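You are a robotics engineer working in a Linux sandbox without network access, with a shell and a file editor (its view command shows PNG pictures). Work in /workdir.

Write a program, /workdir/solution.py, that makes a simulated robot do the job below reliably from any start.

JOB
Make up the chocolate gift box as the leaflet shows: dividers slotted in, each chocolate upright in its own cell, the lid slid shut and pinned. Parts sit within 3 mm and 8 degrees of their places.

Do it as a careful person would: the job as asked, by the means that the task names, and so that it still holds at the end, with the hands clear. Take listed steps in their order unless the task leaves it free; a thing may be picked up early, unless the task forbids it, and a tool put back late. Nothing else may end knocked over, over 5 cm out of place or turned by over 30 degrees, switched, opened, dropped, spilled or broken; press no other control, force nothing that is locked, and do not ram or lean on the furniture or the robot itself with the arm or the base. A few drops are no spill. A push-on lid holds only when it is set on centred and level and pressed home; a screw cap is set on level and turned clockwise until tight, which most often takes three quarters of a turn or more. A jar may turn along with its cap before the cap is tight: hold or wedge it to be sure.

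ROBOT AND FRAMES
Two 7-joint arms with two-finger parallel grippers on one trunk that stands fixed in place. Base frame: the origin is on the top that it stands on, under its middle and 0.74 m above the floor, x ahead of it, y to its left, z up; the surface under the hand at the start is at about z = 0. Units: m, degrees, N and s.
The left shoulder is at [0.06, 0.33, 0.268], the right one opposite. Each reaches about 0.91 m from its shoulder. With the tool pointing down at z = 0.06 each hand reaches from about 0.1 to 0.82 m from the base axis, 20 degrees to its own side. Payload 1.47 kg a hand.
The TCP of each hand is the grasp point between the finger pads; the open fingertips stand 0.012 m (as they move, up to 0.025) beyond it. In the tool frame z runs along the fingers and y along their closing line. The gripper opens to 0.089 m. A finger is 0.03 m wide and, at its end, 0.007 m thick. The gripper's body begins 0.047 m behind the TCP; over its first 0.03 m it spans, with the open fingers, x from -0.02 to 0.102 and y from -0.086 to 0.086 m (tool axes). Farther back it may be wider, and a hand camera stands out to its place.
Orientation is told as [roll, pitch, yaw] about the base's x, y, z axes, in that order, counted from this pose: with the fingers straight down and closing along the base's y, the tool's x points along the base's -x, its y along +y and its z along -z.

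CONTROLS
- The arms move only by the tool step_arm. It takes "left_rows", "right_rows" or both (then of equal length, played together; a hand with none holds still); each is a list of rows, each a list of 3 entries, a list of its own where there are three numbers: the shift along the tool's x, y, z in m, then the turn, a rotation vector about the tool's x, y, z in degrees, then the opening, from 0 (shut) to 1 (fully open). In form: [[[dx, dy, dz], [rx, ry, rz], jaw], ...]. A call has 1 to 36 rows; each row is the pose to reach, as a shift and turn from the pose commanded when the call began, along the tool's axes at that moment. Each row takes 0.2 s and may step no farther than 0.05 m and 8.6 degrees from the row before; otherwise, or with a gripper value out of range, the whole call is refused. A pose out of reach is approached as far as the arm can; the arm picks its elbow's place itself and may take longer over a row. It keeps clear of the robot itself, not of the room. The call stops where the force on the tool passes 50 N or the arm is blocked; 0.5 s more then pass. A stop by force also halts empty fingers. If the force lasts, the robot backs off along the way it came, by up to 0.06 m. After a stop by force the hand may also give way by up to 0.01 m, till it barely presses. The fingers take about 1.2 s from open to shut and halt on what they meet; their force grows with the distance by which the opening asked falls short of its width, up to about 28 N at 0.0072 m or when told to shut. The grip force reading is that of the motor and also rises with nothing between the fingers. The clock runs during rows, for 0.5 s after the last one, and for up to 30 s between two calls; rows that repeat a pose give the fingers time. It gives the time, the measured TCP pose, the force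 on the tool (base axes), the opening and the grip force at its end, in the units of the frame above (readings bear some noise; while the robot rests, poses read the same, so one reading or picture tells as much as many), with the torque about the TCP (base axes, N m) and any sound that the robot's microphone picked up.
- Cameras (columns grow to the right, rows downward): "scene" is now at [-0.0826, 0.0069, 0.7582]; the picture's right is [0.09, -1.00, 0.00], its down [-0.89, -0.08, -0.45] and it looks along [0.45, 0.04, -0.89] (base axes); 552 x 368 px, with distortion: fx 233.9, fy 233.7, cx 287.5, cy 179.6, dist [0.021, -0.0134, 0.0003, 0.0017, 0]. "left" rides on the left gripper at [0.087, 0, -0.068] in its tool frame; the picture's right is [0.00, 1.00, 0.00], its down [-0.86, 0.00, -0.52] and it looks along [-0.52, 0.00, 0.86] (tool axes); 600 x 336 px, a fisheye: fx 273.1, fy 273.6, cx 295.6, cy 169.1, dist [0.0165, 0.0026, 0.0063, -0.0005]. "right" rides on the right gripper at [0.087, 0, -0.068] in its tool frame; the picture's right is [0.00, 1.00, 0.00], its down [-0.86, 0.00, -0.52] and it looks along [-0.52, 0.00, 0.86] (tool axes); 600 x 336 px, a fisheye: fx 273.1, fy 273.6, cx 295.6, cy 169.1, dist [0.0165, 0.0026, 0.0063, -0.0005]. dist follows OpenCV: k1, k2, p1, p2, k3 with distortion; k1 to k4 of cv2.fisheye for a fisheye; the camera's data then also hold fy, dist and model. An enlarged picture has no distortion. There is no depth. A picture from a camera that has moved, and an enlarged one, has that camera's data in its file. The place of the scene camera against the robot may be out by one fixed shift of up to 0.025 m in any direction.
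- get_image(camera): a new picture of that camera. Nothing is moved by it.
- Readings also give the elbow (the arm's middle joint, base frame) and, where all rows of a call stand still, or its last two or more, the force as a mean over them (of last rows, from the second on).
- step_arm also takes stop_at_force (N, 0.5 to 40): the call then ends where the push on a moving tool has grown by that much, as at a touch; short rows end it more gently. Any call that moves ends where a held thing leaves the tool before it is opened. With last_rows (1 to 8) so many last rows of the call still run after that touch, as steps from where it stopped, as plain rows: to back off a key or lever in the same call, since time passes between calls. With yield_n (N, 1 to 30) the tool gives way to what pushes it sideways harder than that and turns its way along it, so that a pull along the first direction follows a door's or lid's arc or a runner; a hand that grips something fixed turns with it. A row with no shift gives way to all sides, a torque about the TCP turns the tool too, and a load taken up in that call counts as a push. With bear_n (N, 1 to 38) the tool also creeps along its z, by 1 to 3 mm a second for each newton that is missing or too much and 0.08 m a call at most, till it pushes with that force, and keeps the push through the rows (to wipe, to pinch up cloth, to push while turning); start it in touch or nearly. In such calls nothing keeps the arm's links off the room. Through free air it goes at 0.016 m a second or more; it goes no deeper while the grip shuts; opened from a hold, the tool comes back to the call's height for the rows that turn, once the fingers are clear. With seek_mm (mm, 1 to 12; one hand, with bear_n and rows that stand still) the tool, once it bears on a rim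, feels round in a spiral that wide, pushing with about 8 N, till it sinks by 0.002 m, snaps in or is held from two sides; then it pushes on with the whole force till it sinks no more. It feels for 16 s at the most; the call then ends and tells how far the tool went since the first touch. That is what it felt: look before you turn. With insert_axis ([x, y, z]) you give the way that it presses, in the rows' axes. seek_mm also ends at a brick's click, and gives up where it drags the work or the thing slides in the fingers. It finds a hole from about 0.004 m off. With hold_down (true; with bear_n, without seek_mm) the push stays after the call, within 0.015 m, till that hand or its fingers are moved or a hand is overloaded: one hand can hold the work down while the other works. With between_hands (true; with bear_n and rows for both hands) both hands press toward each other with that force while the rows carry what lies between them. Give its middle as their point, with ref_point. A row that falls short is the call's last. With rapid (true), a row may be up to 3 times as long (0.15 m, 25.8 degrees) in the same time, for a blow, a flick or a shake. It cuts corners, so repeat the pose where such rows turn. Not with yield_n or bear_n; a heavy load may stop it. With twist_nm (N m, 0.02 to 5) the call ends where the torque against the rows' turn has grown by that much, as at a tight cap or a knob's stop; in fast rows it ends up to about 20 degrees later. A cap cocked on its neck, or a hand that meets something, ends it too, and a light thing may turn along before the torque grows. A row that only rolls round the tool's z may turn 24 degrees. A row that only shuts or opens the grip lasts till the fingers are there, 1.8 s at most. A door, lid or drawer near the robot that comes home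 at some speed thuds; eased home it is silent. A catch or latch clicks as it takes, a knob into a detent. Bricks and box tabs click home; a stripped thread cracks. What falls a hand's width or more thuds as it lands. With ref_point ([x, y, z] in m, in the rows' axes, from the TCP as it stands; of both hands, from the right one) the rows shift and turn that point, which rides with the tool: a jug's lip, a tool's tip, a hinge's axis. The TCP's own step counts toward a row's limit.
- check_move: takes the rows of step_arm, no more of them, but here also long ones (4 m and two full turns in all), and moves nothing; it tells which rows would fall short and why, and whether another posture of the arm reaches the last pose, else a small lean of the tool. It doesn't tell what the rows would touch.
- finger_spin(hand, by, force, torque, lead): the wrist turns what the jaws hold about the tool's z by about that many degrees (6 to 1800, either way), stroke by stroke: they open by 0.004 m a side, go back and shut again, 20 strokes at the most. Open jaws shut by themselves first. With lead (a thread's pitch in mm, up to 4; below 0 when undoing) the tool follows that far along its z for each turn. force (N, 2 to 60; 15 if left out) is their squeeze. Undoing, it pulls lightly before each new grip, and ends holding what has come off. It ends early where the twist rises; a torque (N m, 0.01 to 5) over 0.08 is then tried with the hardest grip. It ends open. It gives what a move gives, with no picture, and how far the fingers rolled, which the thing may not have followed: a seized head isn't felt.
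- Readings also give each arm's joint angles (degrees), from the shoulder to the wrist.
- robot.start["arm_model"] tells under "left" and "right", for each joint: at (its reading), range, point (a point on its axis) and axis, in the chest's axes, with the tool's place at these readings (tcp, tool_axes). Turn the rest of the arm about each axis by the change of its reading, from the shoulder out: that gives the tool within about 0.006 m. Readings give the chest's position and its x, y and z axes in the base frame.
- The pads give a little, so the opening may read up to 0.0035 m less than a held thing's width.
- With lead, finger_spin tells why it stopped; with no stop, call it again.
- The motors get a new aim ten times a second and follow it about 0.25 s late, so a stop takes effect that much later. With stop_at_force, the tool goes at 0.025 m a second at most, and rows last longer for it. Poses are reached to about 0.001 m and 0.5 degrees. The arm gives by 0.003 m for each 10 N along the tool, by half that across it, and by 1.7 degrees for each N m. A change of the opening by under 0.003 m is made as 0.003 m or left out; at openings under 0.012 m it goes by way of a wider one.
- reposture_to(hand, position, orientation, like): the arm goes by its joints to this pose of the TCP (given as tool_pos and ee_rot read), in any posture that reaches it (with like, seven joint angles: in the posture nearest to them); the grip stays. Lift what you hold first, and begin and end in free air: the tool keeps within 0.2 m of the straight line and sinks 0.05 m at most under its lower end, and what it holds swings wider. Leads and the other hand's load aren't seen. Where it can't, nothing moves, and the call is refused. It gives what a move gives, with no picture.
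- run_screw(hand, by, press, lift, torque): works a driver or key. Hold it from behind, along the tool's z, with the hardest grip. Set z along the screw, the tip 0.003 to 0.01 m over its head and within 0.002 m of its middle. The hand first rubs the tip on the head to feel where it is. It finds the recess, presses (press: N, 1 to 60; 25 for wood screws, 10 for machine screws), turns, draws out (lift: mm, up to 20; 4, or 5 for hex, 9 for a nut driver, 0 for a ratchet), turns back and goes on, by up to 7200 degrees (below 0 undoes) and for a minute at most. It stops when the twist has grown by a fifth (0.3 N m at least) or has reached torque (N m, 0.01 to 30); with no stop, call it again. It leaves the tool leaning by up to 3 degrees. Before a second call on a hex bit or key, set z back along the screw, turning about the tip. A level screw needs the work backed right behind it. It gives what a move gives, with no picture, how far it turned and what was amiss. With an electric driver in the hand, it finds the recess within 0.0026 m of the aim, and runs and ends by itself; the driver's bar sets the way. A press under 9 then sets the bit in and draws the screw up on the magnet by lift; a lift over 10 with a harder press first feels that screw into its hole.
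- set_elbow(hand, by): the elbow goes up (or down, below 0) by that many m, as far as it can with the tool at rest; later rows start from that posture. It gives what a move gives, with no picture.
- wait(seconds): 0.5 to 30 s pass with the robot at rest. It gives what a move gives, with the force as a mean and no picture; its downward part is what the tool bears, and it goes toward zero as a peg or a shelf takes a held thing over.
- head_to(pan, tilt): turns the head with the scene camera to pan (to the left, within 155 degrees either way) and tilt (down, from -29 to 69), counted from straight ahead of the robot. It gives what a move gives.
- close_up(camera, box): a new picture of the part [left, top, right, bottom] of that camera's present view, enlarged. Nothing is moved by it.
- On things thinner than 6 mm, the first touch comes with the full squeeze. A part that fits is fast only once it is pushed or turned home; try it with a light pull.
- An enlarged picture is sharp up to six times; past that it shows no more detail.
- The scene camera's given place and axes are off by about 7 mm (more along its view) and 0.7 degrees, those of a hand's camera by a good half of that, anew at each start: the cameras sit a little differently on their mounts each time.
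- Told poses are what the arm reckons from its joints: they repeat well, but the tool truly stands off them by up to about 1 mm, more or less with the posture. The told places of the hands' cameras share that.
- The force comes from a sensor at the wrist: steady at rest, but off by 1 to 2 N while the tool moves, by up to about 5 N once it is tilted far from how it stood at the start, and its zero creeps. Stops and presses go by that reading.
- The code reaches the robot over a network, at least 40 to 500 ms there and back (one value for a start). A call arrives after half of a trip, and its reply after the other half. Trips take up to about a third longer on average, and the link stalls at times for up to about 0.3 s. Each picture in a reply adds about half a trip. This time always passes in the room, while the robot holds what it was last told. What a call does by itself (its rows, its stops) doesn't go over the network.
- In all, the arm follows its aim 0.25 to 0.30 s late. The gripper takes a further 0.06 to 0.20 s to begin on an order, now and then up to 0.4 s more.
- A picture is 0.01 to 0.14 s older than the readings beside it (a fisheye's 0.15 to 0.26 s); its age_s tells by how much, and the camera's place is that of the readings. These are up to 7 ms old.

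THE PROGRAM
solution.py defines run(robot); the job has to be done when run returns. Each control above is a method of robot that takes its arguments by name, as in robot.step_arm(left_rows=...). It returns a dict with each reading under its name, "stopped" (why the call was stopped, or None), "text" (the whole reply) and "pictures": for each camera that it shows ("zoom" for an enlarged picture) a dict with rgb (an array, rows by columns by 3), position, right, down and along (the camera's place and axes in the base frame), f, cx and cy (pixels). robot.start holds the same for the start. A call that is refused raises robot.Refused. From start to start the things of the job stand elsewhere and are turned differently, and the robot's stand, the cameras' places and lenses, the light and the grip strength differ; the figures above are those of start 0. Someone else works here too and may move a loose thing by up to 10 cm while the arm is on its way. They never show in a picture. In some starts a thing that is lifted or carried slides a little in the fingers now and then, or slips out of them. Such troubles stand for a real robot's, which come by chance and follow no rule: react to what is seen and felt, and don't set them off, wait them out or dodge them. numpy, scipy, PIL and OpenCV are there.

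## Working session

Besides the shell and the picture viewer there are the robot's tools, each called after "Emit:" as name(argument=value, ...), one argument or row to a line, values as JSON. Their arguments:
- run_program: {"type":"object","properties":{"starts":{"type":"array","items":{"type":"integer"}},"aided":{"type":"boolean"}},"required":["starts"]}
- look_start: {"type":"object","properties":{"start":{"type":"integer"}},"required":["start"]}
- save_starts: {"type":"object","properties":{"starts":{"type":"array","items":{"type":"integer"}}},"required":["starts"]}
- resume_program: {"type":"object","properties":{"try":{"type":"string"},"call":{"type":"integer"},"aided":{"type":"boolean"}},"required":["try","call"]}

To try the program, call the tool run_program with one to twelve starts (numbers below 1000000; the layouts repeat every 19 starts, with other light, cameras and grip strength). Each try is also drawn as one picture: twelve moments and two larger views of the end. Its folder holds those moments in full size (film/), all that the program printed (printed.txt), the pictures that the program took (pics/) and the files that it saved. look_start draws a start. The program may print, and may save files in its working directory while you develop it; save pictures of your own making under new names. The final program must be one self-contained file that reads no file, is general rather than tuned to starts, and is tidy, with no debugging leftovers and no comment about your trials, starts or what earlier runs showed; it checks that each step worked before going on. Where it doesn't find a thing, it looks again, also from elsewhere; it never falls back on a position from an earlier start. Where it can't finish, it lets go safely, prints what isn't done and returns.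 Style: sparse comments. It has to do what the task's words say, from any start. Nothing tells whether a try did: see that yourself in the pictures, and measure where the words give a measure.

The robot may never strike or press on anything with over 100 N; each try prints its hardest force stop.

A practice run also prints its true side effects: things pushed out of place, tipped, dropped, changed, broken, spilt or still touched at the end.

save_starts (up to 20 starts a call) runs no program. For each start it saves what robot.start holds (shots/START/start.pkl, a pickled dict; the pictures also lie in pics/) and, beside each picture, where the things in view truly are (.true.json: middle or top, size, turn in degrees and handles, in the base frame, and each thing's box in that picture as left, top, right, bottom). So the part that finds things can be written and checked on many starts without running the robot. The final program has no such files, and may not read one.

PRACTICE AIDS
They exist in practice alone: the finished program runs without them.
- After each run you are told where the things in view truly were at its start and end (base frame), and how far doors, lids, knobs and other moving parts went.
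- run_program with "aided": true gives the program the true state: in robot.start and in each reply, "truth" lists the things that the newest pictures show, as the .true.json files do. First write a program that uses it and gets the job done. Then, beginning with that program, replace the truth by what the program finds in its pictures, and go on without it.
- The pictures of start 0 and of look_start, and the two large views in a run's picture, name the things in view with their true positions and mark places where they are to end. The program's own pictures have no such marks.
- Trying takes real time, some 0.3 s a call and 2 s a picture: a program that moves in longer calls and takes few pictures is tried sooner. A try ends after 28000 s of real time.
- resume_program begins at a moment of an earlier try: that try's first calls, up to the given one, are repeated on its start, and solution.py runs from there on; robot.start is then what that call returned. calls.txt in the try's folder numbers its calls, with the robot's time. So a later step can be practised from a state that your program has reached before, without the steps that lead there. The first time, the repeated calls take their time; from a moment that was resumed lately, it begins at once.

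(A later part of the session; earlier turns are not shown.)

View /workdir/tmp/sheet0.png

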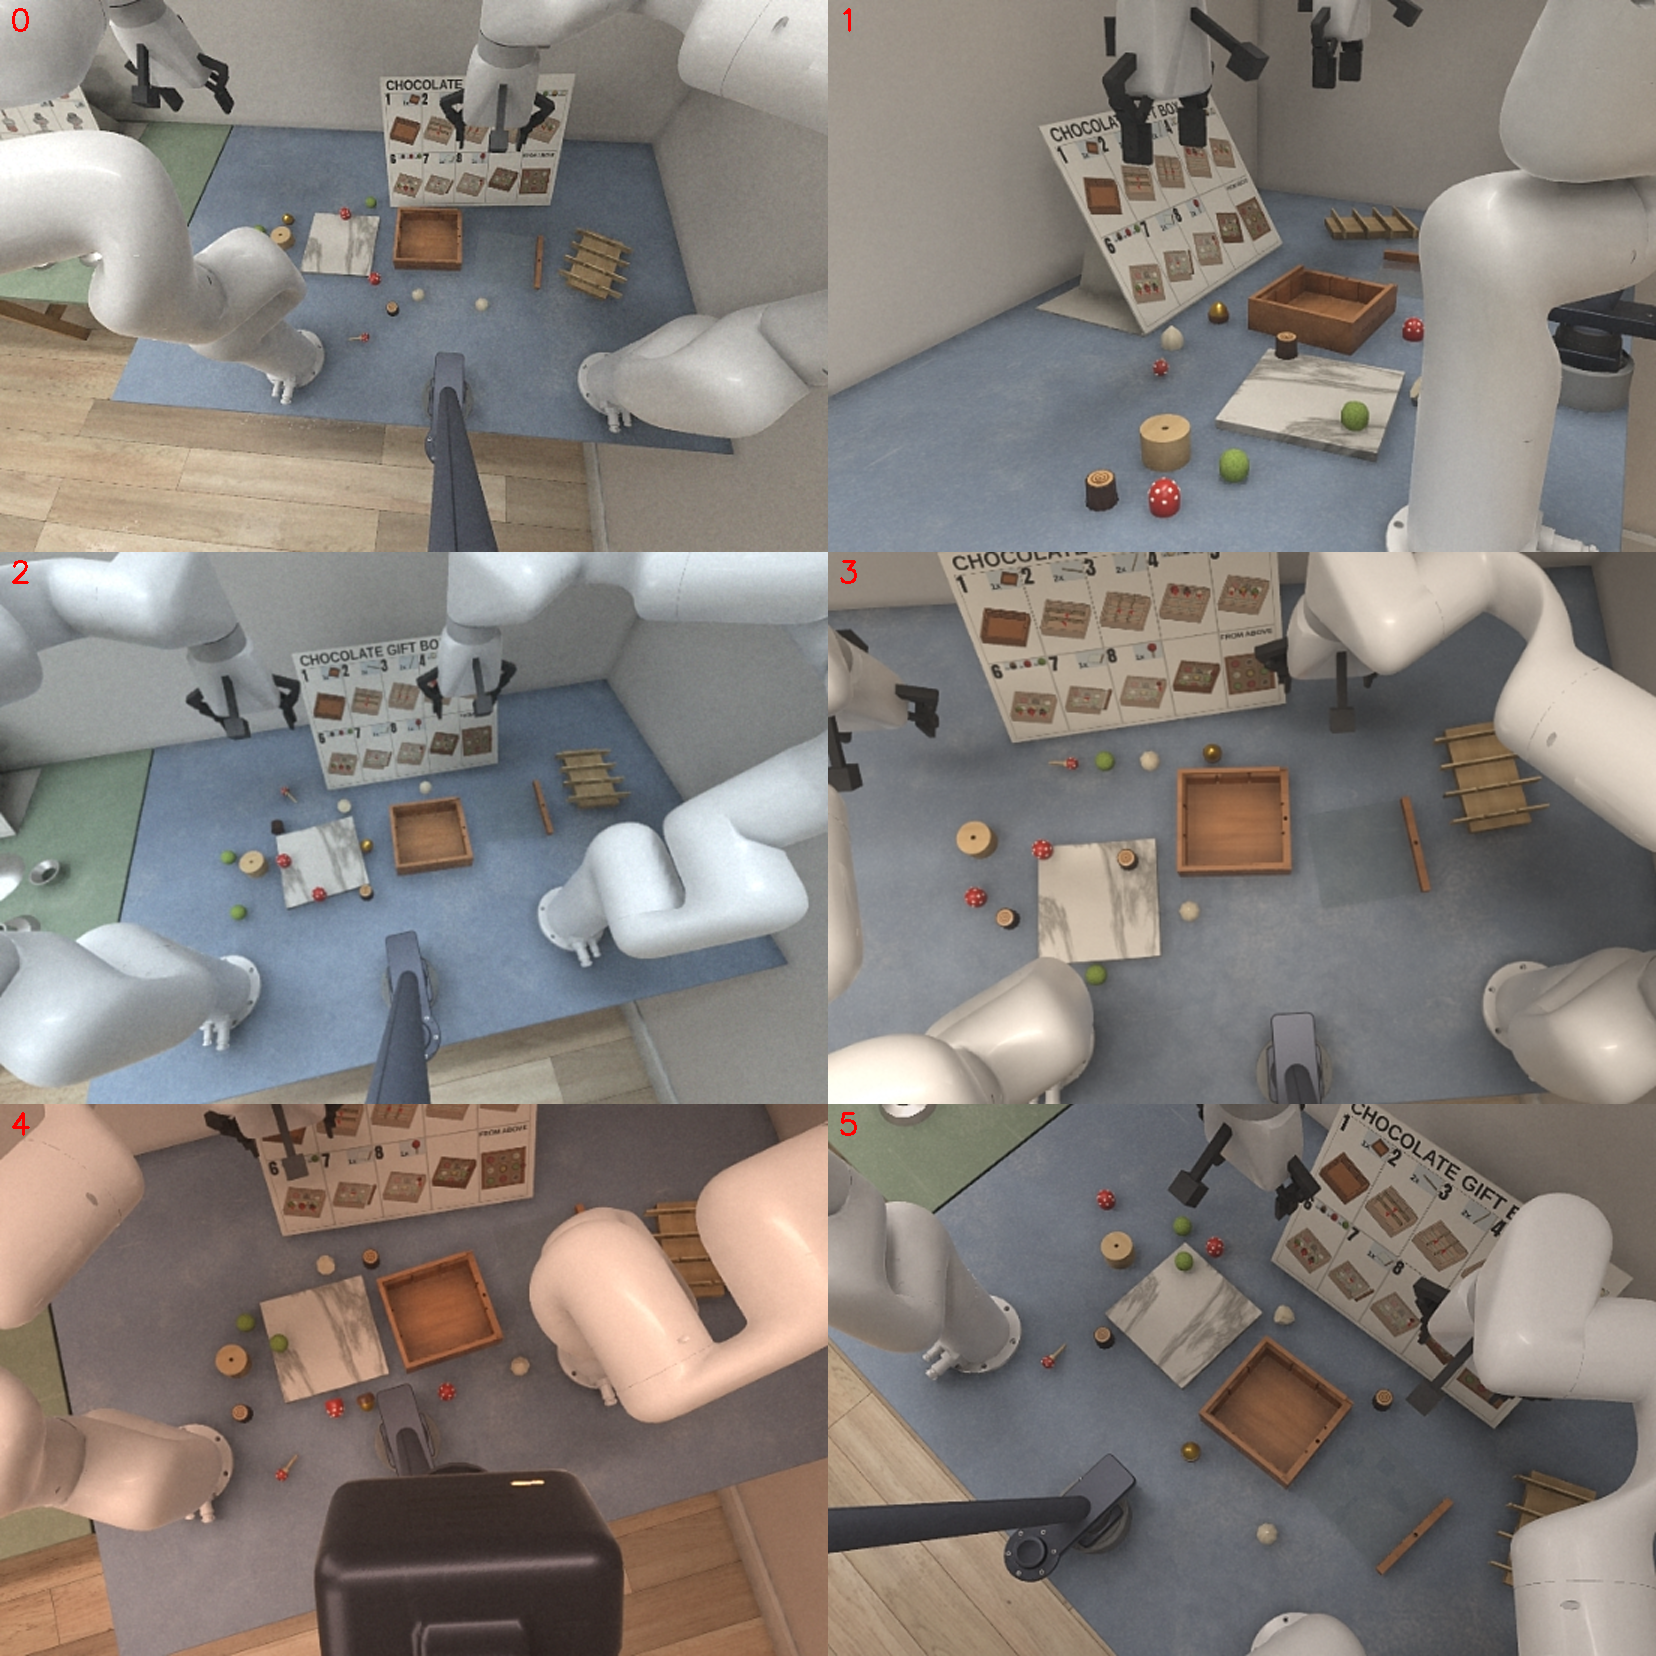

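View /workdir/tmp/sheet1.png

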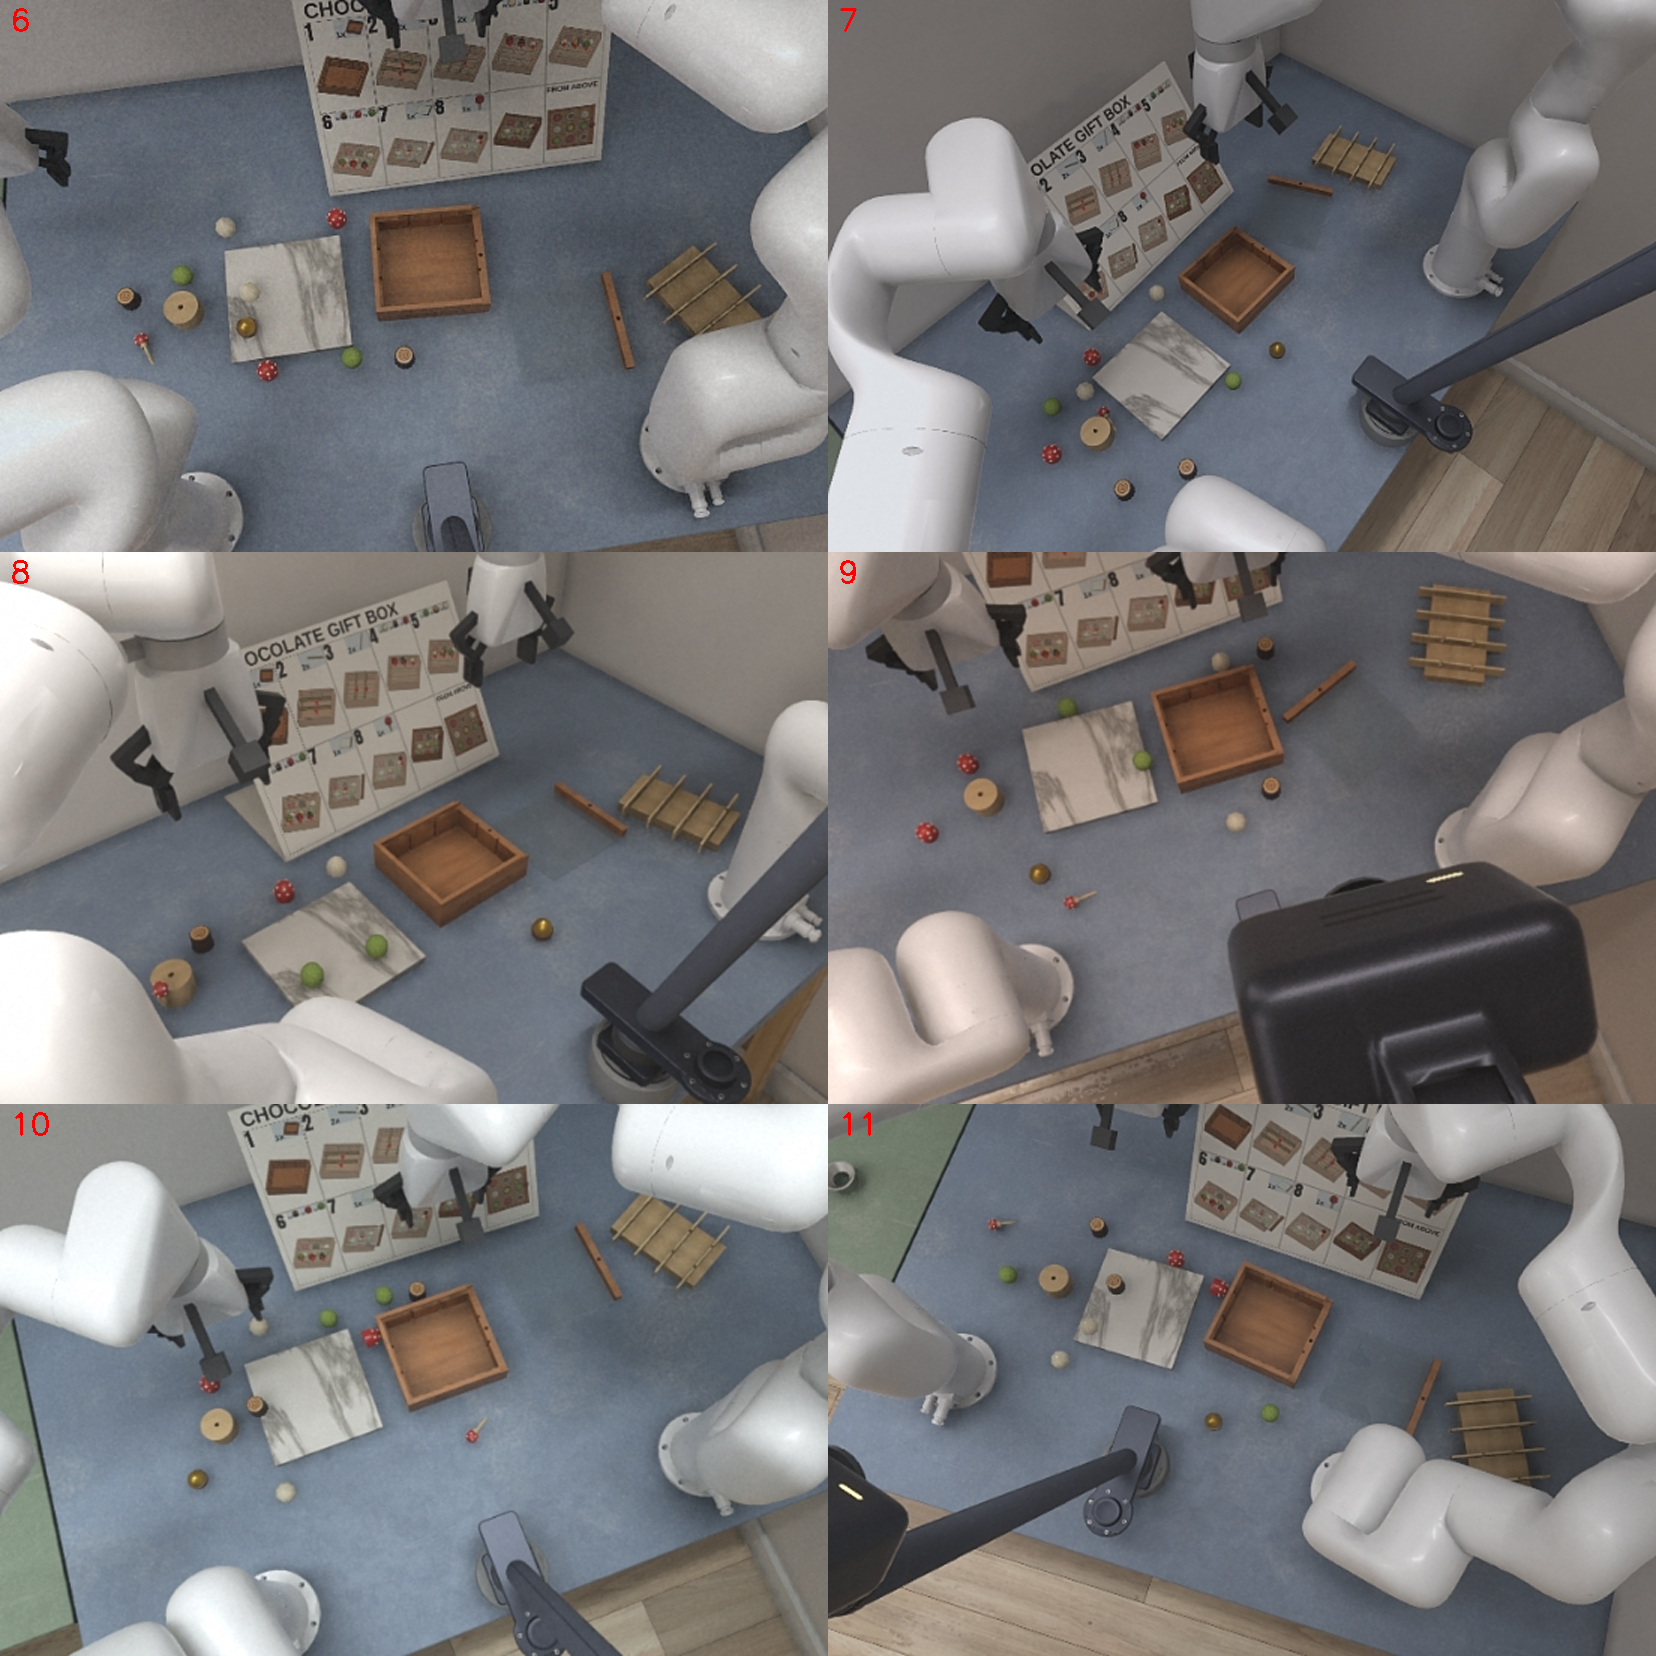

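View /workdir/tmp/sheet2.png

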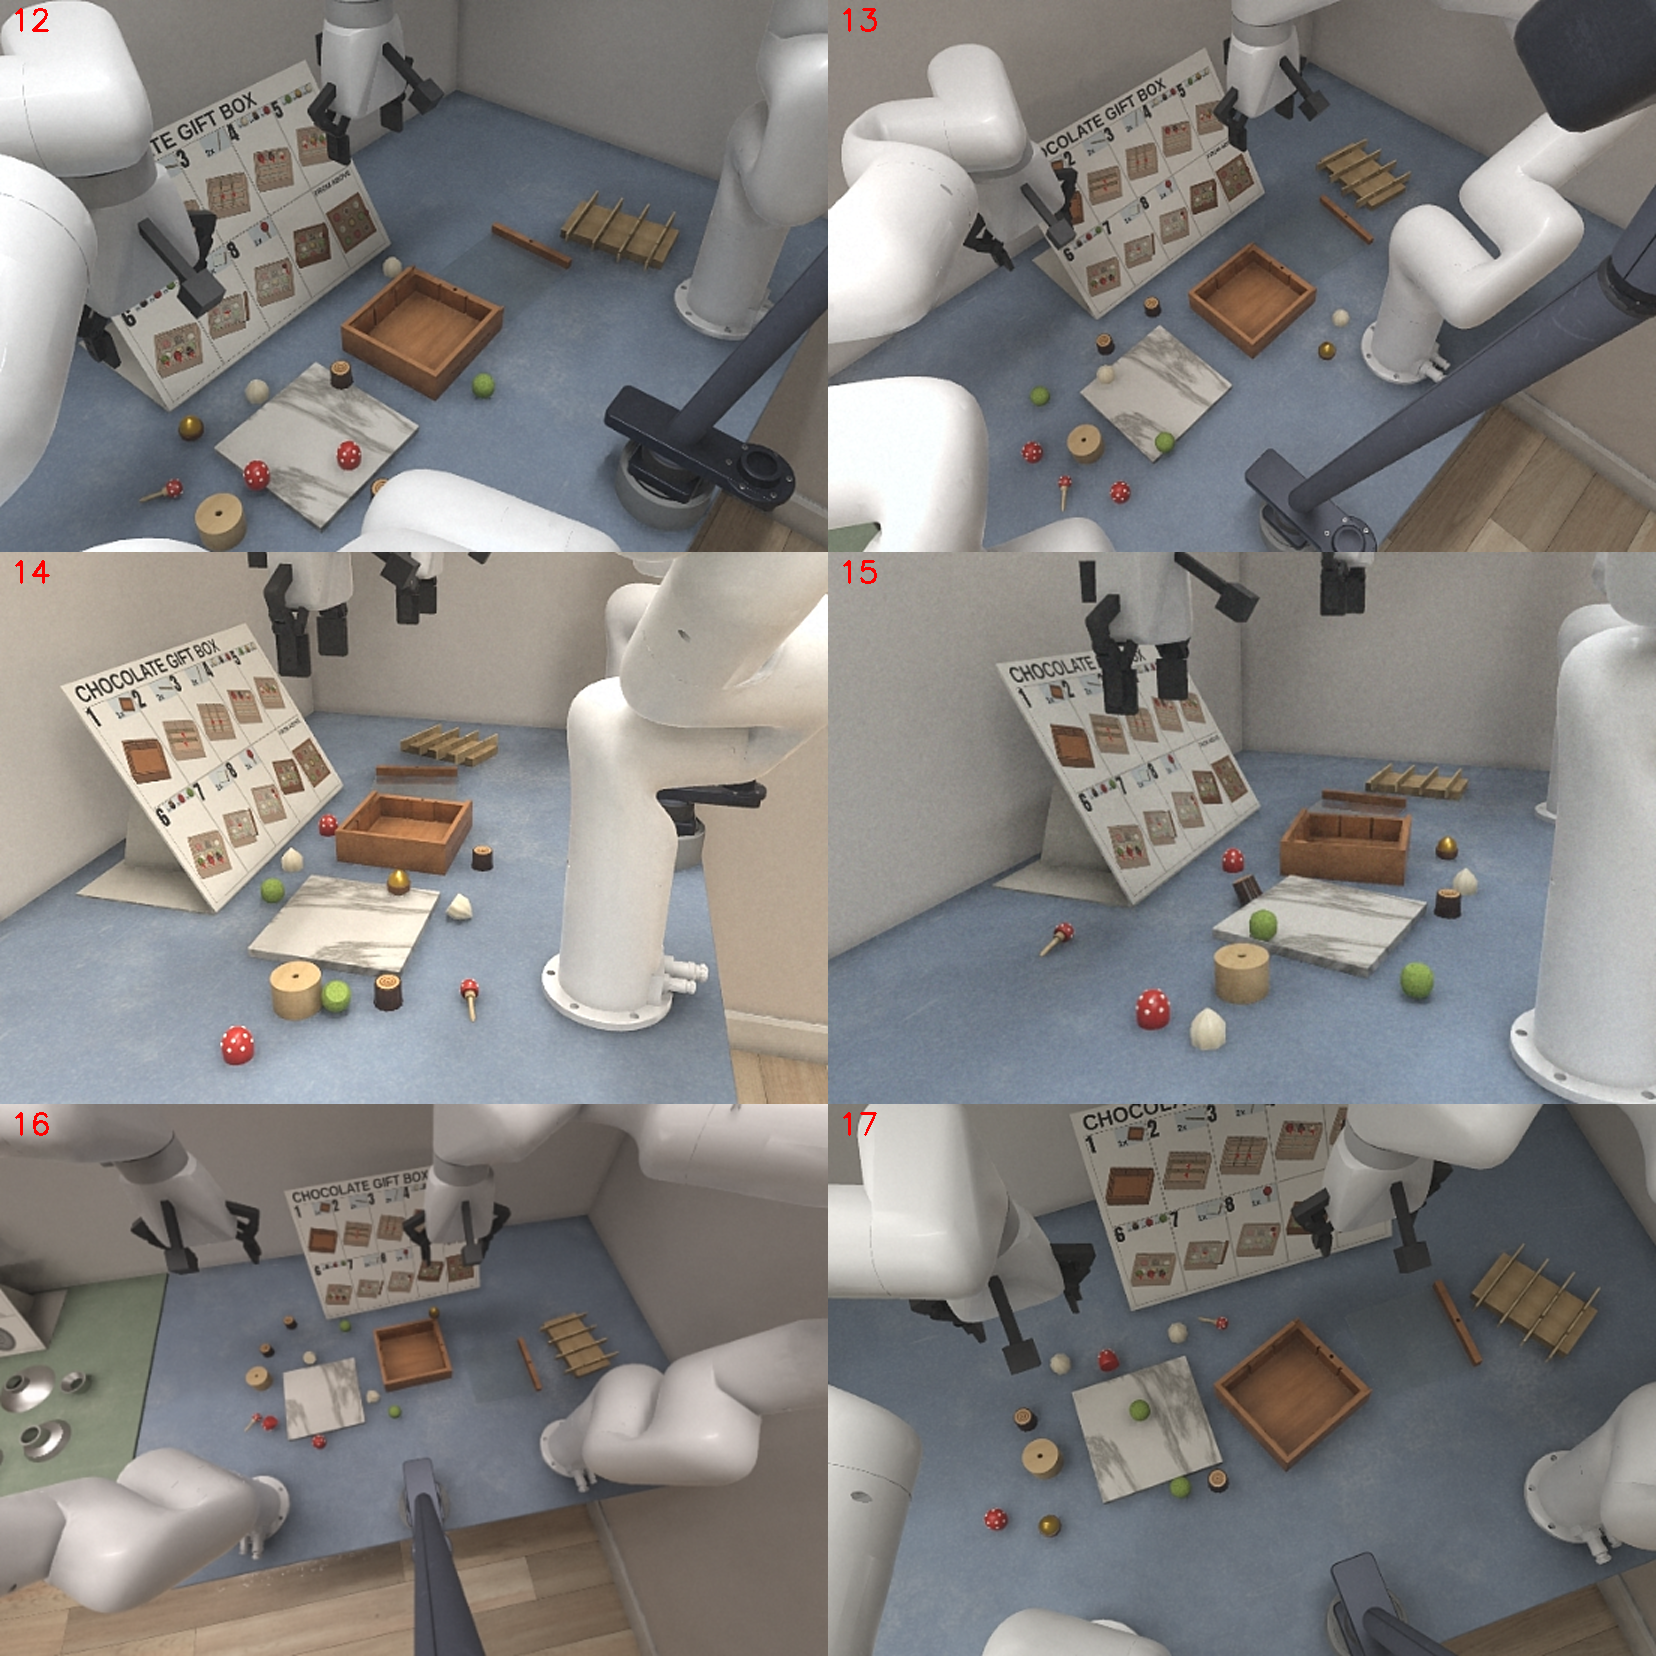

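```bash
cd /workdir && cat > truth.py <<'E'
import json,numpy as np
def truth(s):
    out=[];seen=set()
    for c in ('scene','left','right'):
        for t in json.load(open(f'/workdir/shots/{s}/pics/000_{c}.true.json'))['things']:
            k=(t['name'],tuple(t['centre']))
            if k not in seen: seen.add(k); out.append(t)
    return out
if __name__=='__main__':
  for s in range(19):
    T=truth(s)
    print('==',s,len(T))
    L=[]
    for t in T:
        n=t['name']
        if 'divider' in n: continue
        ex={k:v for k,v in t.items() if k not in('name','centre','size','yaw','tilt','foot_top_z','box')}
        c=t['centre']
        sh=n.split()[0][:5] if 'pin' not in n else 'PIN'
        L.append(f"{sh}({c[0]*1000:.0f},{c[1]*1000:.0f},{c[2]*1000:.0f})"+(f"y{t['yaw']:.0f}" if sh in('woode','slidi','PIN') or t['tilt'] else '')+(f" T{t['tilt']}" if t['tilt'] else '')+(str(ex) if ex else ''))
    print(' '.join(L))
    print('   ',' '.join(f"{t['name'][0]}({t['centre'][0]*1000:.0f},{t['centre'][1]*1000:.0f},{t['centre'][2]*1000:.0f})y{t['yaw']:.0f}T{t['tilt']}" for t in T if 'divider' in t['name']))
E
python3 truth.py
```

```text
== 0 16
woode(369,66,23)y-88 moss(476,228,13) toads(429,286,26) stump(292,454,12) snowd(225,79,14) acorn(408,434,15) moss(368,498,13) toads(257,186,14) stump(185,134,12) snowd(212,-68,14) slidi(338,-130,9)y-96 PIN(114,201,6)y9 T78
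    l(277,-309,19)y-112T0 l(315,-325,19)y-112T0 s(354,-341,19)y-112T0 s(393,-357,19)y-112T0
== 1 16
woode(331,-38,23)y-93 moss(275,324,13) toads(308,391,14) stump(363,409,12) snowd(475,126,14) acorn(459,34,15) moss(197,209,25) toads(206,-42,14) stump(325,100,24) snowd(148,108,11)y63 T121 slidi(251,-250,9)y-82 PIN(452,184,6)y-147 T78
    l(350,-486,19)y-58T0 l(386,-463,19)y-58T0 s(421,-441,19)y-58T0 s(457,-418,19)y-58T0
== 2 16
woode(289,-95,23)y-93 moss(203,310,13) toads(204,149,26) stump(191,57,12) snowd(424,-112,14) acorn(296,42,18)y146 T26 moss(330,336,13) toads(293,217,26) stump(383,233,13)y97 T94 snowd(415,82,11)y99 T121 slidi(322,-292,9)y-96 PIN(469,207,6)y124 T78
    l(308,-494,19)y-96T0 l(350,-498,19)y-96T0 s(392,-503,19)y-96T0 s(434,-508,19)y-96T0
== 3 16
woode(348,58,23)y-93 moss(459,245,13) toads(326,334,26) stump(303,213,24) snowd(456,178,14) acorn(461,84,15) moss(145,262,13) toads(266,432,14) stump(232,386,12) snowd(225,129,14) slidi(293,-131,9)y-84 PIN(461,309,7)y-9 T78
    l(334,-328,19)y-84T0 l(376,-324,19)y-84T0 s(417,-319,19)y-84T0 s(459,-315,19)y-84T0
== 4 16
woode(185,-104,23)y-88 moss(257,198,13) toads(60,-80,14) stump(305,-23,12) snowd(320,50,11)y-46 T121 acorn(77,46,13)y-85 T108 moss(206,153,25) toads(82,95,13)y-83 T95 stump(116,237,12) snowd(68,-204,14) slidi(228,-306,9)y-89 PIN(16,189,6)y-143 T78
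    l(116,-513,19)y-103T0 l(157,-522,19)y-103T0 s(198,-532,19)y-103T0 s(239,-541,19)y-103T0
== 5 16
woode(283,-75,23)y-85 moss(399,242,13) toads(410,180,14) stump(187,190,12) snowd(403,19,11)y48 T121 acorn(157,-28,15) moss(355,191,25) toads(347,364,14) stump(407,-172,12) snowd(151,-186,14) slidi(295,-260,9)y-93 PIN(117,223,6)y-79 T78
    l(364,-492,19)y-65T0 l(402,-474,19)y-65T0 s(440,-457,19)y-65T0 s(478,-439,19)y-65T0
== 6 16
woode(365,-25,23)y-94 moss(404,331,13) toads(245,220,14) stump(235,29,12) snowd(361,235,26) acorn(308,242,27) moss(245,102,13) toads(461,100,14) stump(380,409,12) snowd(473,266,14) slidi(243,-205,9)y-89 PIN(302,387,6)y107 T78
    l(188,-440,19)y-62T0 l(225,-420,19)y-62T0 s(262,-400,19)y-62T0 s(299,-380,19)y-62T0
== 7 16
woode(368,-41,23)y-91 moss(240,119,13) toads(463,243,14) stump(199,276,12) snowd(425,292,14) acorn(218,25,15) moss(445,346,13) toads(384,397,14) stump(253,361,12) snowd(470,75,14) slidi(394,-241,9)y-68 PIN(357,300,6)y76 T78
    l(313,-453,19)y-79T0 l(354,-445,19)y-79T0 s(395,-437,19)y-79T0 s(437,-429,19)y-79T0
== 8 16
woode(373,-45,23)y-90 moss(309,131,25) toads(476,168,14) stump(357,402,12) snowd(474,83,14) acorn(205,-63,15) moss(322,219,25) toads(279,350,14) stump(468,296,12) snowd(238,250,14) slidi(335,-225,9)y-90 PIN(400,374,30)y-16 T6
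    l(186,-418,19)y-76T0 l(226,-408,19)y-76T0 s(267,-398,19)y-76T0 s(308,-387,19)y-76T0
== 9 16
woode(348,-26,23)y-90 moss(455,181,15)y31 T15 toads(324,421,14) stump(237,-75,12) snowd(461,-64,14) acorn(214,278,15) moss(331,94,25) toads(412,344,14) stump(461,-137,12) snowd(204,-11,14) slidi(298,-222,9)y24 PIN(163,231,6)y-173 T78
    l(337,-401,19)y-116T0 l(374,-420,19)y-116T0 s(412,-438,19)y-116T0 s(450,-456,19)y-116T0
== 10 16
woode(348,-26,23)y-90 moss(460,122,13) toads(422,327,14) stump(453,-25,12) snowd(488,230,14) acorn(285,383,15) moss(466,27,13) toads(405,68,13)y-175 T95 stump(357,267,24) snowd(221,266,14) slidi(397,-244,9)y-87 PIN(211,-33,6)y-145 T78
    l(343,-468,19)y-61T0 l(379,-448,19)y-61T0 s(416,-428,19)y-61T0 s(453,-407,19)y-61T0
== 11 16
woode(278,-129,23)y-98 moss(238,313,13) toads(348,54,14) stump(271,132,24) snowd(126,178,14) acorn(101,-92,15) moss(141,-174,13) toads(318,-33,13)y-4 T95 stump(363,198,12) snowd(191,150,26) slidi(242,-328,9)y-97 PIN(324,358,6)y-151 T78
    l(143,-546,19)y-68T0 l(182,-530,19)y-68T0 s(221,-514,19)y-68T0 s(259,-498,19)y-68T0
== 12 16
woode(354,-27,23)y-88 moss(282,355,13) toads(296,187,26) stump(384,103,24) snowd(478,-111,14) acorn(476,266,15) moss(238,1,13) toads(359,268,26) stump(237,198,12) snowd(458,178,14) slidi(346,-209,9)y-93 PIN(435,343,6)y-38 T78
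    l(186,-402,19)y-82T0 l(228,-396,19)y-82T0 s(269,-391,19)y-82T0 s(311,-385,19)y-82T0
== 13 16
woode(301,-231,23)y-90 moss(214,49,25) toads(350,190,14) stump(418,-103,12) snowd(169,-311,14) acorn(144,-243,15) moss(417,129,13) toads(209,139,14) stump(418,0,12) snowd(368,36,26) slidi(317,-422,9)y-99 PIN(267,195,6)y49 T78
    l(296,-599,19)y-101T0 l(337,-607,19)y-101T0 s(378,-615,19)y-101T0 s(419,-623,19)y-101T0
== 14 16
woode(347,57,23)y-91 moss(309,425,14)y93 T148 toads(469,52,14) stump(264,403,12) snowd(474,166,14) acorn(312,212,27) moss(462,249,13) toads(370,507,14) stump(231,100,12) snowd(229,233,11)y41 T121 slidi(392,-130,9)y-78 PIN(185,390,6)y16 T78
    l(325,-320,19)y-110T0 l(364,-334,19)y-110T0 s(404,-348,19)y-110T0 s(443,-362,19)y-110T0
== 15 16
woode(344,-32,23)y-83 moss(360,244,25) toads(398,400,14) stump(200,100,12) snowd(344,409,14) acorn(225,-82,15) moss(203,284,13)y157 T180 toads(473,55,14) stump(416,149,17)y138 T28 snowd(190,28,14) slidi(392,-223,9)y-94 PIN(554,317,6)y-4 T78
    l(259,-417,19)y-93T0 l(300,-419,19)y-93T0 s(342,-421,19)y-93T0 s(384,-423,19)y-93T0
== 16 16
woode(345,-33,23)y-87 moss(463,121,13) toads(172,201,14) stump(427,316,12) snowd(255,70,11)y169 T121 acorn(463,-110,15) moss(210,30,13) toads(232,307,13)y-123 T126 stump(500,259,12) snowd(392,213,11)y48 T121 slidi(271,-234,9)y-89 PIN(246,347,6)y42 T78
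    l(242,-447,19)y-79T0 l(283,-440,19)y-79T0 s(324,-432,19)y-79T0 s(366,-424,19)y-79T0
== 17 16
woode(322,-25,23)y-68 moss(248,165,15)y15 T16 toads(465,207,13)y87 T95 stump(240,114,12) snowd(473,98,14) acorn(258,344,15) moss(369,185,25) toads(291,409,14) stump(415,340,12) snowd(483,273,14) slidi(348,-223,9)y-90 PIN(474,43,6)y-37 T78
    l(285,-449,19)y-58T0 l(320,-427,19)y-58T0 s(356,-405,19)y-58T0 s(392,-382,19)y-58T0
== 18 16
woode(298,-226,23)y-90 moss(340,208,13) toads(184,-211,14) stump(263,-48,24) snowd(408,-203,14) acorn(203,-73,27) moss(213,128,13) toads(404,109,14) stump(410,47,12) snowd(415,-309,14) slidi(262,-405,9)y-89 PIN(153,132,6)y-75 T78
    l(284,-661,19)y-64T0 l(322,-642,19)y-64T0 s(360,-624,19)y-64T0 s(397,-605,19)y-64T0
```

```bash
cd /workdir && mkdir -p src && cat > src/base0.py <<'E'
import math, time, pickle
import numpy as np, cv2
from scipy.spatial.transform import Rotation as Rot
R0=np.diag([-1.,1.,-1.])
def rpy(r,p,y): return Rot.from_euler('xyz',[r,p,y],degrees=True).as_matrix()@R0
class Arm:
    def __init__(s,robot,side):
        s.robot,s.side=robot,side; s.jaw=robot.start[side+'_opening']/0.0888; s.jaw=min(1,s.jaw); s.read(robot.start); s.p,s.R=s.mp,s.mR
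    def read(s,r):
        s.r=r; s.mp=np.array(r[s.side+'_tool_pos']); s.mR=rpy(*r[s.side+'_ee_rot']); s.F=np.array(r[s.side+'_wrist_force']); s.w=r[s.side+'_opening']
    def go(s,p=None,R=None,jaw=None,v=0.04,hold=0,**kw):
        p=s.p if p is None else np.array(p,float); R=s.R if R is None else R
        if jaw is not None: s.jaw=jaw
        d=s.R.T@(p-s.p); w=Rot.from_matrix(s.R.T@R).as_rotvec(degrees=True)
        n=max(1,math.ceil(np.linalg.norm(d)/v),math.ceil(np.linalg.norm(w)/8))
        rows=[[list(d*min(1,(i+1)/n)),list(w*min(1,(i+1)/n)),s.jaw] for i in range(n+hold)]
        t=time.time()
        r=s.robot.step_arm(**{s.side+'_rows':rows},**kw); s.read(r)
        s.p,s.R=(p,R) if not r['stopped'] else (s.mp,s.mR)
        print(s.side,'go',np.round(p,4),'->',s.mp,r[s.side+'_ee_rot'],s.F,s.w,r['stopped'],r[s.side+'_joint angles'],list(r['pictures']),round(time.time()-t,2))
        return r
    def look(s,target,dist,yaw=0,pitch=0):
        R=rpy(0,pitch,yaw); c=np.array(target)-dist*(R@np.array([-.517,0,.856])); s.go(c-R@np.array([.087,0,-.068]),R)
N=[0]
def save(r,name,arm=None):
    for k,p in r['pictures'].items():
        cv2.imwrite(f'{name}.png',p['rgb'][:,:,::-1]); pickle.dump((p,None if arm is None else (arm.mp,arm.mR),r.get('truth')),open(f'{name}.pkl','wb'))
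def zoom(robot,cam,box,name,arm=None):
    t=time.time(); r=robot.close_up(camera=cam,box=box); save(r,name,arm)
    print(name,box,{k:(v if k!='rgb' else v.shape) for k,v in r['pictures']['zoom'].items()},round(time.time()-t,2)); return r
E
cat > src/e1.py <<'E'
def run(robot):
    print([a for a in dir(robot) if not a.startswith('_')])
    R=Arm(robot,'right'); L=Arm(robot,'left')
    r=R.go([0.42,0.1,0.3]); print(r['text']); print({k:v for k,v in r.items() if k not in('text','pictures')})
    R.go([0.42,0.17,0.27],rpy(0,-20,0))
    r=robot.get_image(camera='right'); save(r,'leaf',R); print(r['text'], list(r))
    r=zoom(robot,'right',[100,20,300,170],'leaf1',R); print(r['text'],list(r))
    zoom(robot,'right',[300,20,500,170],'leaf2',R)
    zoom(robot,'right',[100,140,300,290],'leaf3',R)
    zoom(robot,'right',[300,140,500,290],'leaf4',R)
    zoom(robot,'right',[250,120,350,220],'leaf5',R)
    zoom(robot,'right',[100,140,500,200],'leaf6',R)
    zoom(robot,'right',[0,0,600,336],'leaf7',R)
    R.look([0.348,0.058,0.03],0.25)
    save(robot.get_image(camera='right'),'box',R)
    zoom(robot,'right',[180,70,420,260],'box1',R)
    zoom(robot,'scene',[80,0,310,130],'sleaf')
    R.look([0.293,-0.131,0.0],0.25)
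    save(robot.get_image(camera='right'),'lid',R)
    zoom(robot,'right',[180,70,420,260],'lid1',R)
    R.look([0.395,-0.32,0.02],0.25)
    save(robot.get_image(camera='right'),'rack',R)
    zoom(robot,'right',[180,70,420,260],'rack1',R)
    zoom(robot,'scene',[80,0,200,70],'sleaf1')
    zoom(robot,'scene',[190,0,310,70],'sleaf2')
    zoom(robot,'scene',[100,55,220,130],'sleaf3')
    zoom(robot,'scene',[190,45,310,120],'sleaf4')
E
cat src/base0.py src/e1.py > solution.py
```

```text
(no output)
```

Emit:
run_program(
  starts=[3],
  aided=true,
)

```text
start 3: the program ran to its end; ended at 20 s after 24 calls; force stops 0; side effects: none; picture: runs/003_start3/film.png
truly, at the start (base frame, m): wooden chocolate box middle [0.348, 0.058, 0.023], turned -93.0 degrees; long divider middle [0.334, -0.328, 0.019], turned -84.0 degrees; long divider middle [0.376, -0.324, 0.019], turned -84.0 degrees; short divider middle [0.417, -0.319, 0.019], turned -84.0 degrees; short divider middle [0.459, -0.315, 0.019], turned -84.0 degrees; moss chocolate middle [0.459, 0.245, 0.013], turned 46.0 degrees; toadstool chocolate middle [0.326, 0.334, 0.026], turned -143.0 degrees; stump chocolate middle [0.303, 0.213, 0.024], turned 161.0 degrees; snowdrop chocolate middle [0.456, 0.178, 0.014], turned -13.0 degrees; acorn chocolate middle [0.461, 0.084, 0.015], turned 84.0 degrees; moss chocolate middle [0.145, 0.262, 0.013], turned -113.0 degrees; toadstool chocolate middle [0.266, 0.432, 0.014], turned -133.0 degrees; stump chocolate middle [0.232, 0.386, 0.012], turned -179.0 degrees; snowdrop chocolate middle [0.225, 0.129, 0.014], turned 134.0 degrees; sliding lid middle [0.293, -0.131, 0.009], turned -84.0 degrees; toadstool lock pin middle [0.461,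 0.309, 0.007], turned -9.0 degrees
truly, at the end (base frame, m): wooden chocolate box middle [0.348, 0.058, 0.023], turned -93.0 degrees; long divider middle [0.334, -0.328, 0.019], turned -84.0 degrees; long divider middle [0.376, -0.324, 0.019], turned -84.0 degrees; short divider middle [0.417, -0.319, 0.019], turned -84.0 degrees; short divider middle [0.459, -0.315, 0.019], turned -84.0 degrees; moss chocolate middle [0.459, 0.245, 0.013], turned 46.0 degrees; toadstool chocolate middle [0.326, 0.334, 0.026], turned -143.0 degrees; stump chocolate middle [0.303, 0.213, 0.024], turned 161.0 degrees; snowdrop chocolate middle [0.456, 0.178, 0.014], turned -13.0 degrees; acorn chocolate middle [0.461, 0.084, 0.015], turned 84.0 degrees; moss chocolate middle [0.145, 0.262, 0.013], turned -113.0 degrees; toadstool chocolate middle [0.266, 0.432, 0.014], turned -133.0 degrees; stump chocolate middle [0.232, 0.386, 0.012], turned -179.0 degrees; snowdrop chocolate middle [0.225, 0.129, 0.014], turned 134.0 degrees; sliding lid middle [0.293, -0.131, 0.009], turned -84.0 degrees; toadstool lock pin middle [0.461, 0.309, 0.007], turned -9.0 degrees
ay([0.854 , 0.0018, 0.5202]), 'along': array([ 0.5202, -0.0031, -0.854 ]), 'f': 611.5, 'cx': 287.2, 'cy': 310.8, 'age_s': 0.232, 'rgb': (600, 600, 3)} 0.87
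sleaf [80, 0, 310, 130] {'position': array([0.0754, 0.0428, 1.0712]), 'right': array([-0.0741, -0.9972,  0.    ]), 'down': array([-0.9636,  0.0716, -0.2574]), 'along': array([ 0.2567, -0.0191, -0.9663]), 'f': 1213.2, 'cx': 497.9, 'cy': 461.2, 'age_s': 0.099, 'rgb': (372, 552, 3)} 0.61
right go [ 0.2507 -0.131   0.146 ] -> [ 0.2506 -0.1319  0.145 ] [0.1, -0.2, 0.0] [-0.4 -0.2 -0.2] 0.0888 None [42.2, -34.0, 4.2, 161.7, 2.9, 52.0, -136.1] [] 0.75
lid1 [180, 70, 420, 260] {'position': array([ 0.1638, -0.1315,  0.2131]), 'right': array([-0.    ,  1.    , -0.0036]), 'down': array([0.8539, 0.0019, 0.5204]), 'along': array([ 0.5204, -0.0031, -0.8539]), 'f': 611.5, 'cx': 287.2, 'cy': 310.8, 'age_s': 0.212, 'rgb': (600, 600, 3)} 0.93
right go [ 0.3528 -0.32    0.166 ] -> [ 0.3526 -0.3203  0.1661] [-0.1, -0.1, 0.0] [ 0.   0.2 -0.2] 0.0888 None [24.3, -33.9, -21.8, 156.1, -14.5, 56.5, -166.1] [] 0.92
rack1 [180, 70, 420, 260] {'position': array([ 0.2659, -0.3208,  0.233 ]), 'right': array([ 2.0e-04,  1.0e+00, -3.7e-03]), 'down': array([0.8541, 0.0017, 0.5201]), 'along': array([ 0.5201, -0.0033, -0.8541]), 'f': 611.5, 'cx': 287.2, 'cy': 310.8, 'age_s': 0.203, 'rgb': (600, 600, 3)} 0.95
sleaf1 [80, 0, 200, 70] {'position': array([0.0754, 0.0428, 1.0712]), 'right': array([-0.0741, -0.9972,  0.    ]), 'down': array([-0.9636,  0.0716, -0.2574]), 'along': array([ 0.2567, -0.0191, -0.9663]), 'f': 2328.2, 'cx': 955.1, 'cy': 852.0, 'age_s': 0.084, 'rgb': (372, 552, 3)} 0.51
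sleaf2 [190, 0, 310, 70] {'position': array([0.0754, 0.0428, 1.0712]), 'right': array([-0.0741, -0.9972,  0.    ]), 'down': array([-0.9636,  0.0716, -0.2574]), 'along': array([ 0.2567, -0.0191, -0.9663]), 'f': 2324.9, 'cx': 448.7, 'cy': 851.4, 'age_s': 0.083, 'rgb': (372, 552, 3)} 0.48
sleaf3 [100, 55, 220, 130] {'position': array([0.0754, 0.0428, 1.0712]), 'right': array([-0.0741, -0.9972,  0.    ]), 'down': array([-0.9636,  0.0716, -0.2574]), 'along': array([ 0.2567, -0.0191, -0.9663]), 'f': 2326.5, 'cx': 862.8, 'cy': 587.2, 'age_s': 0.073, 'rgb': (372, 552, 3)} 0.49
sleaf4 [190, 45, 310, 120] {'position': array([0.0754, 0.0428, 1.0712]), 'right': array([-0.0741, -0.9972,  0.    ]), 'down': array([-0.9636,  0.0716, -0.2574]), 'along': array([ 0.2567, -0.0191, -0.9663]), 'f': 2323.3, 'cx': 448.4, 'cy': 632.9, 'age_s': 0.083, 'rgb': (372, 552, 3)} 0.49
```

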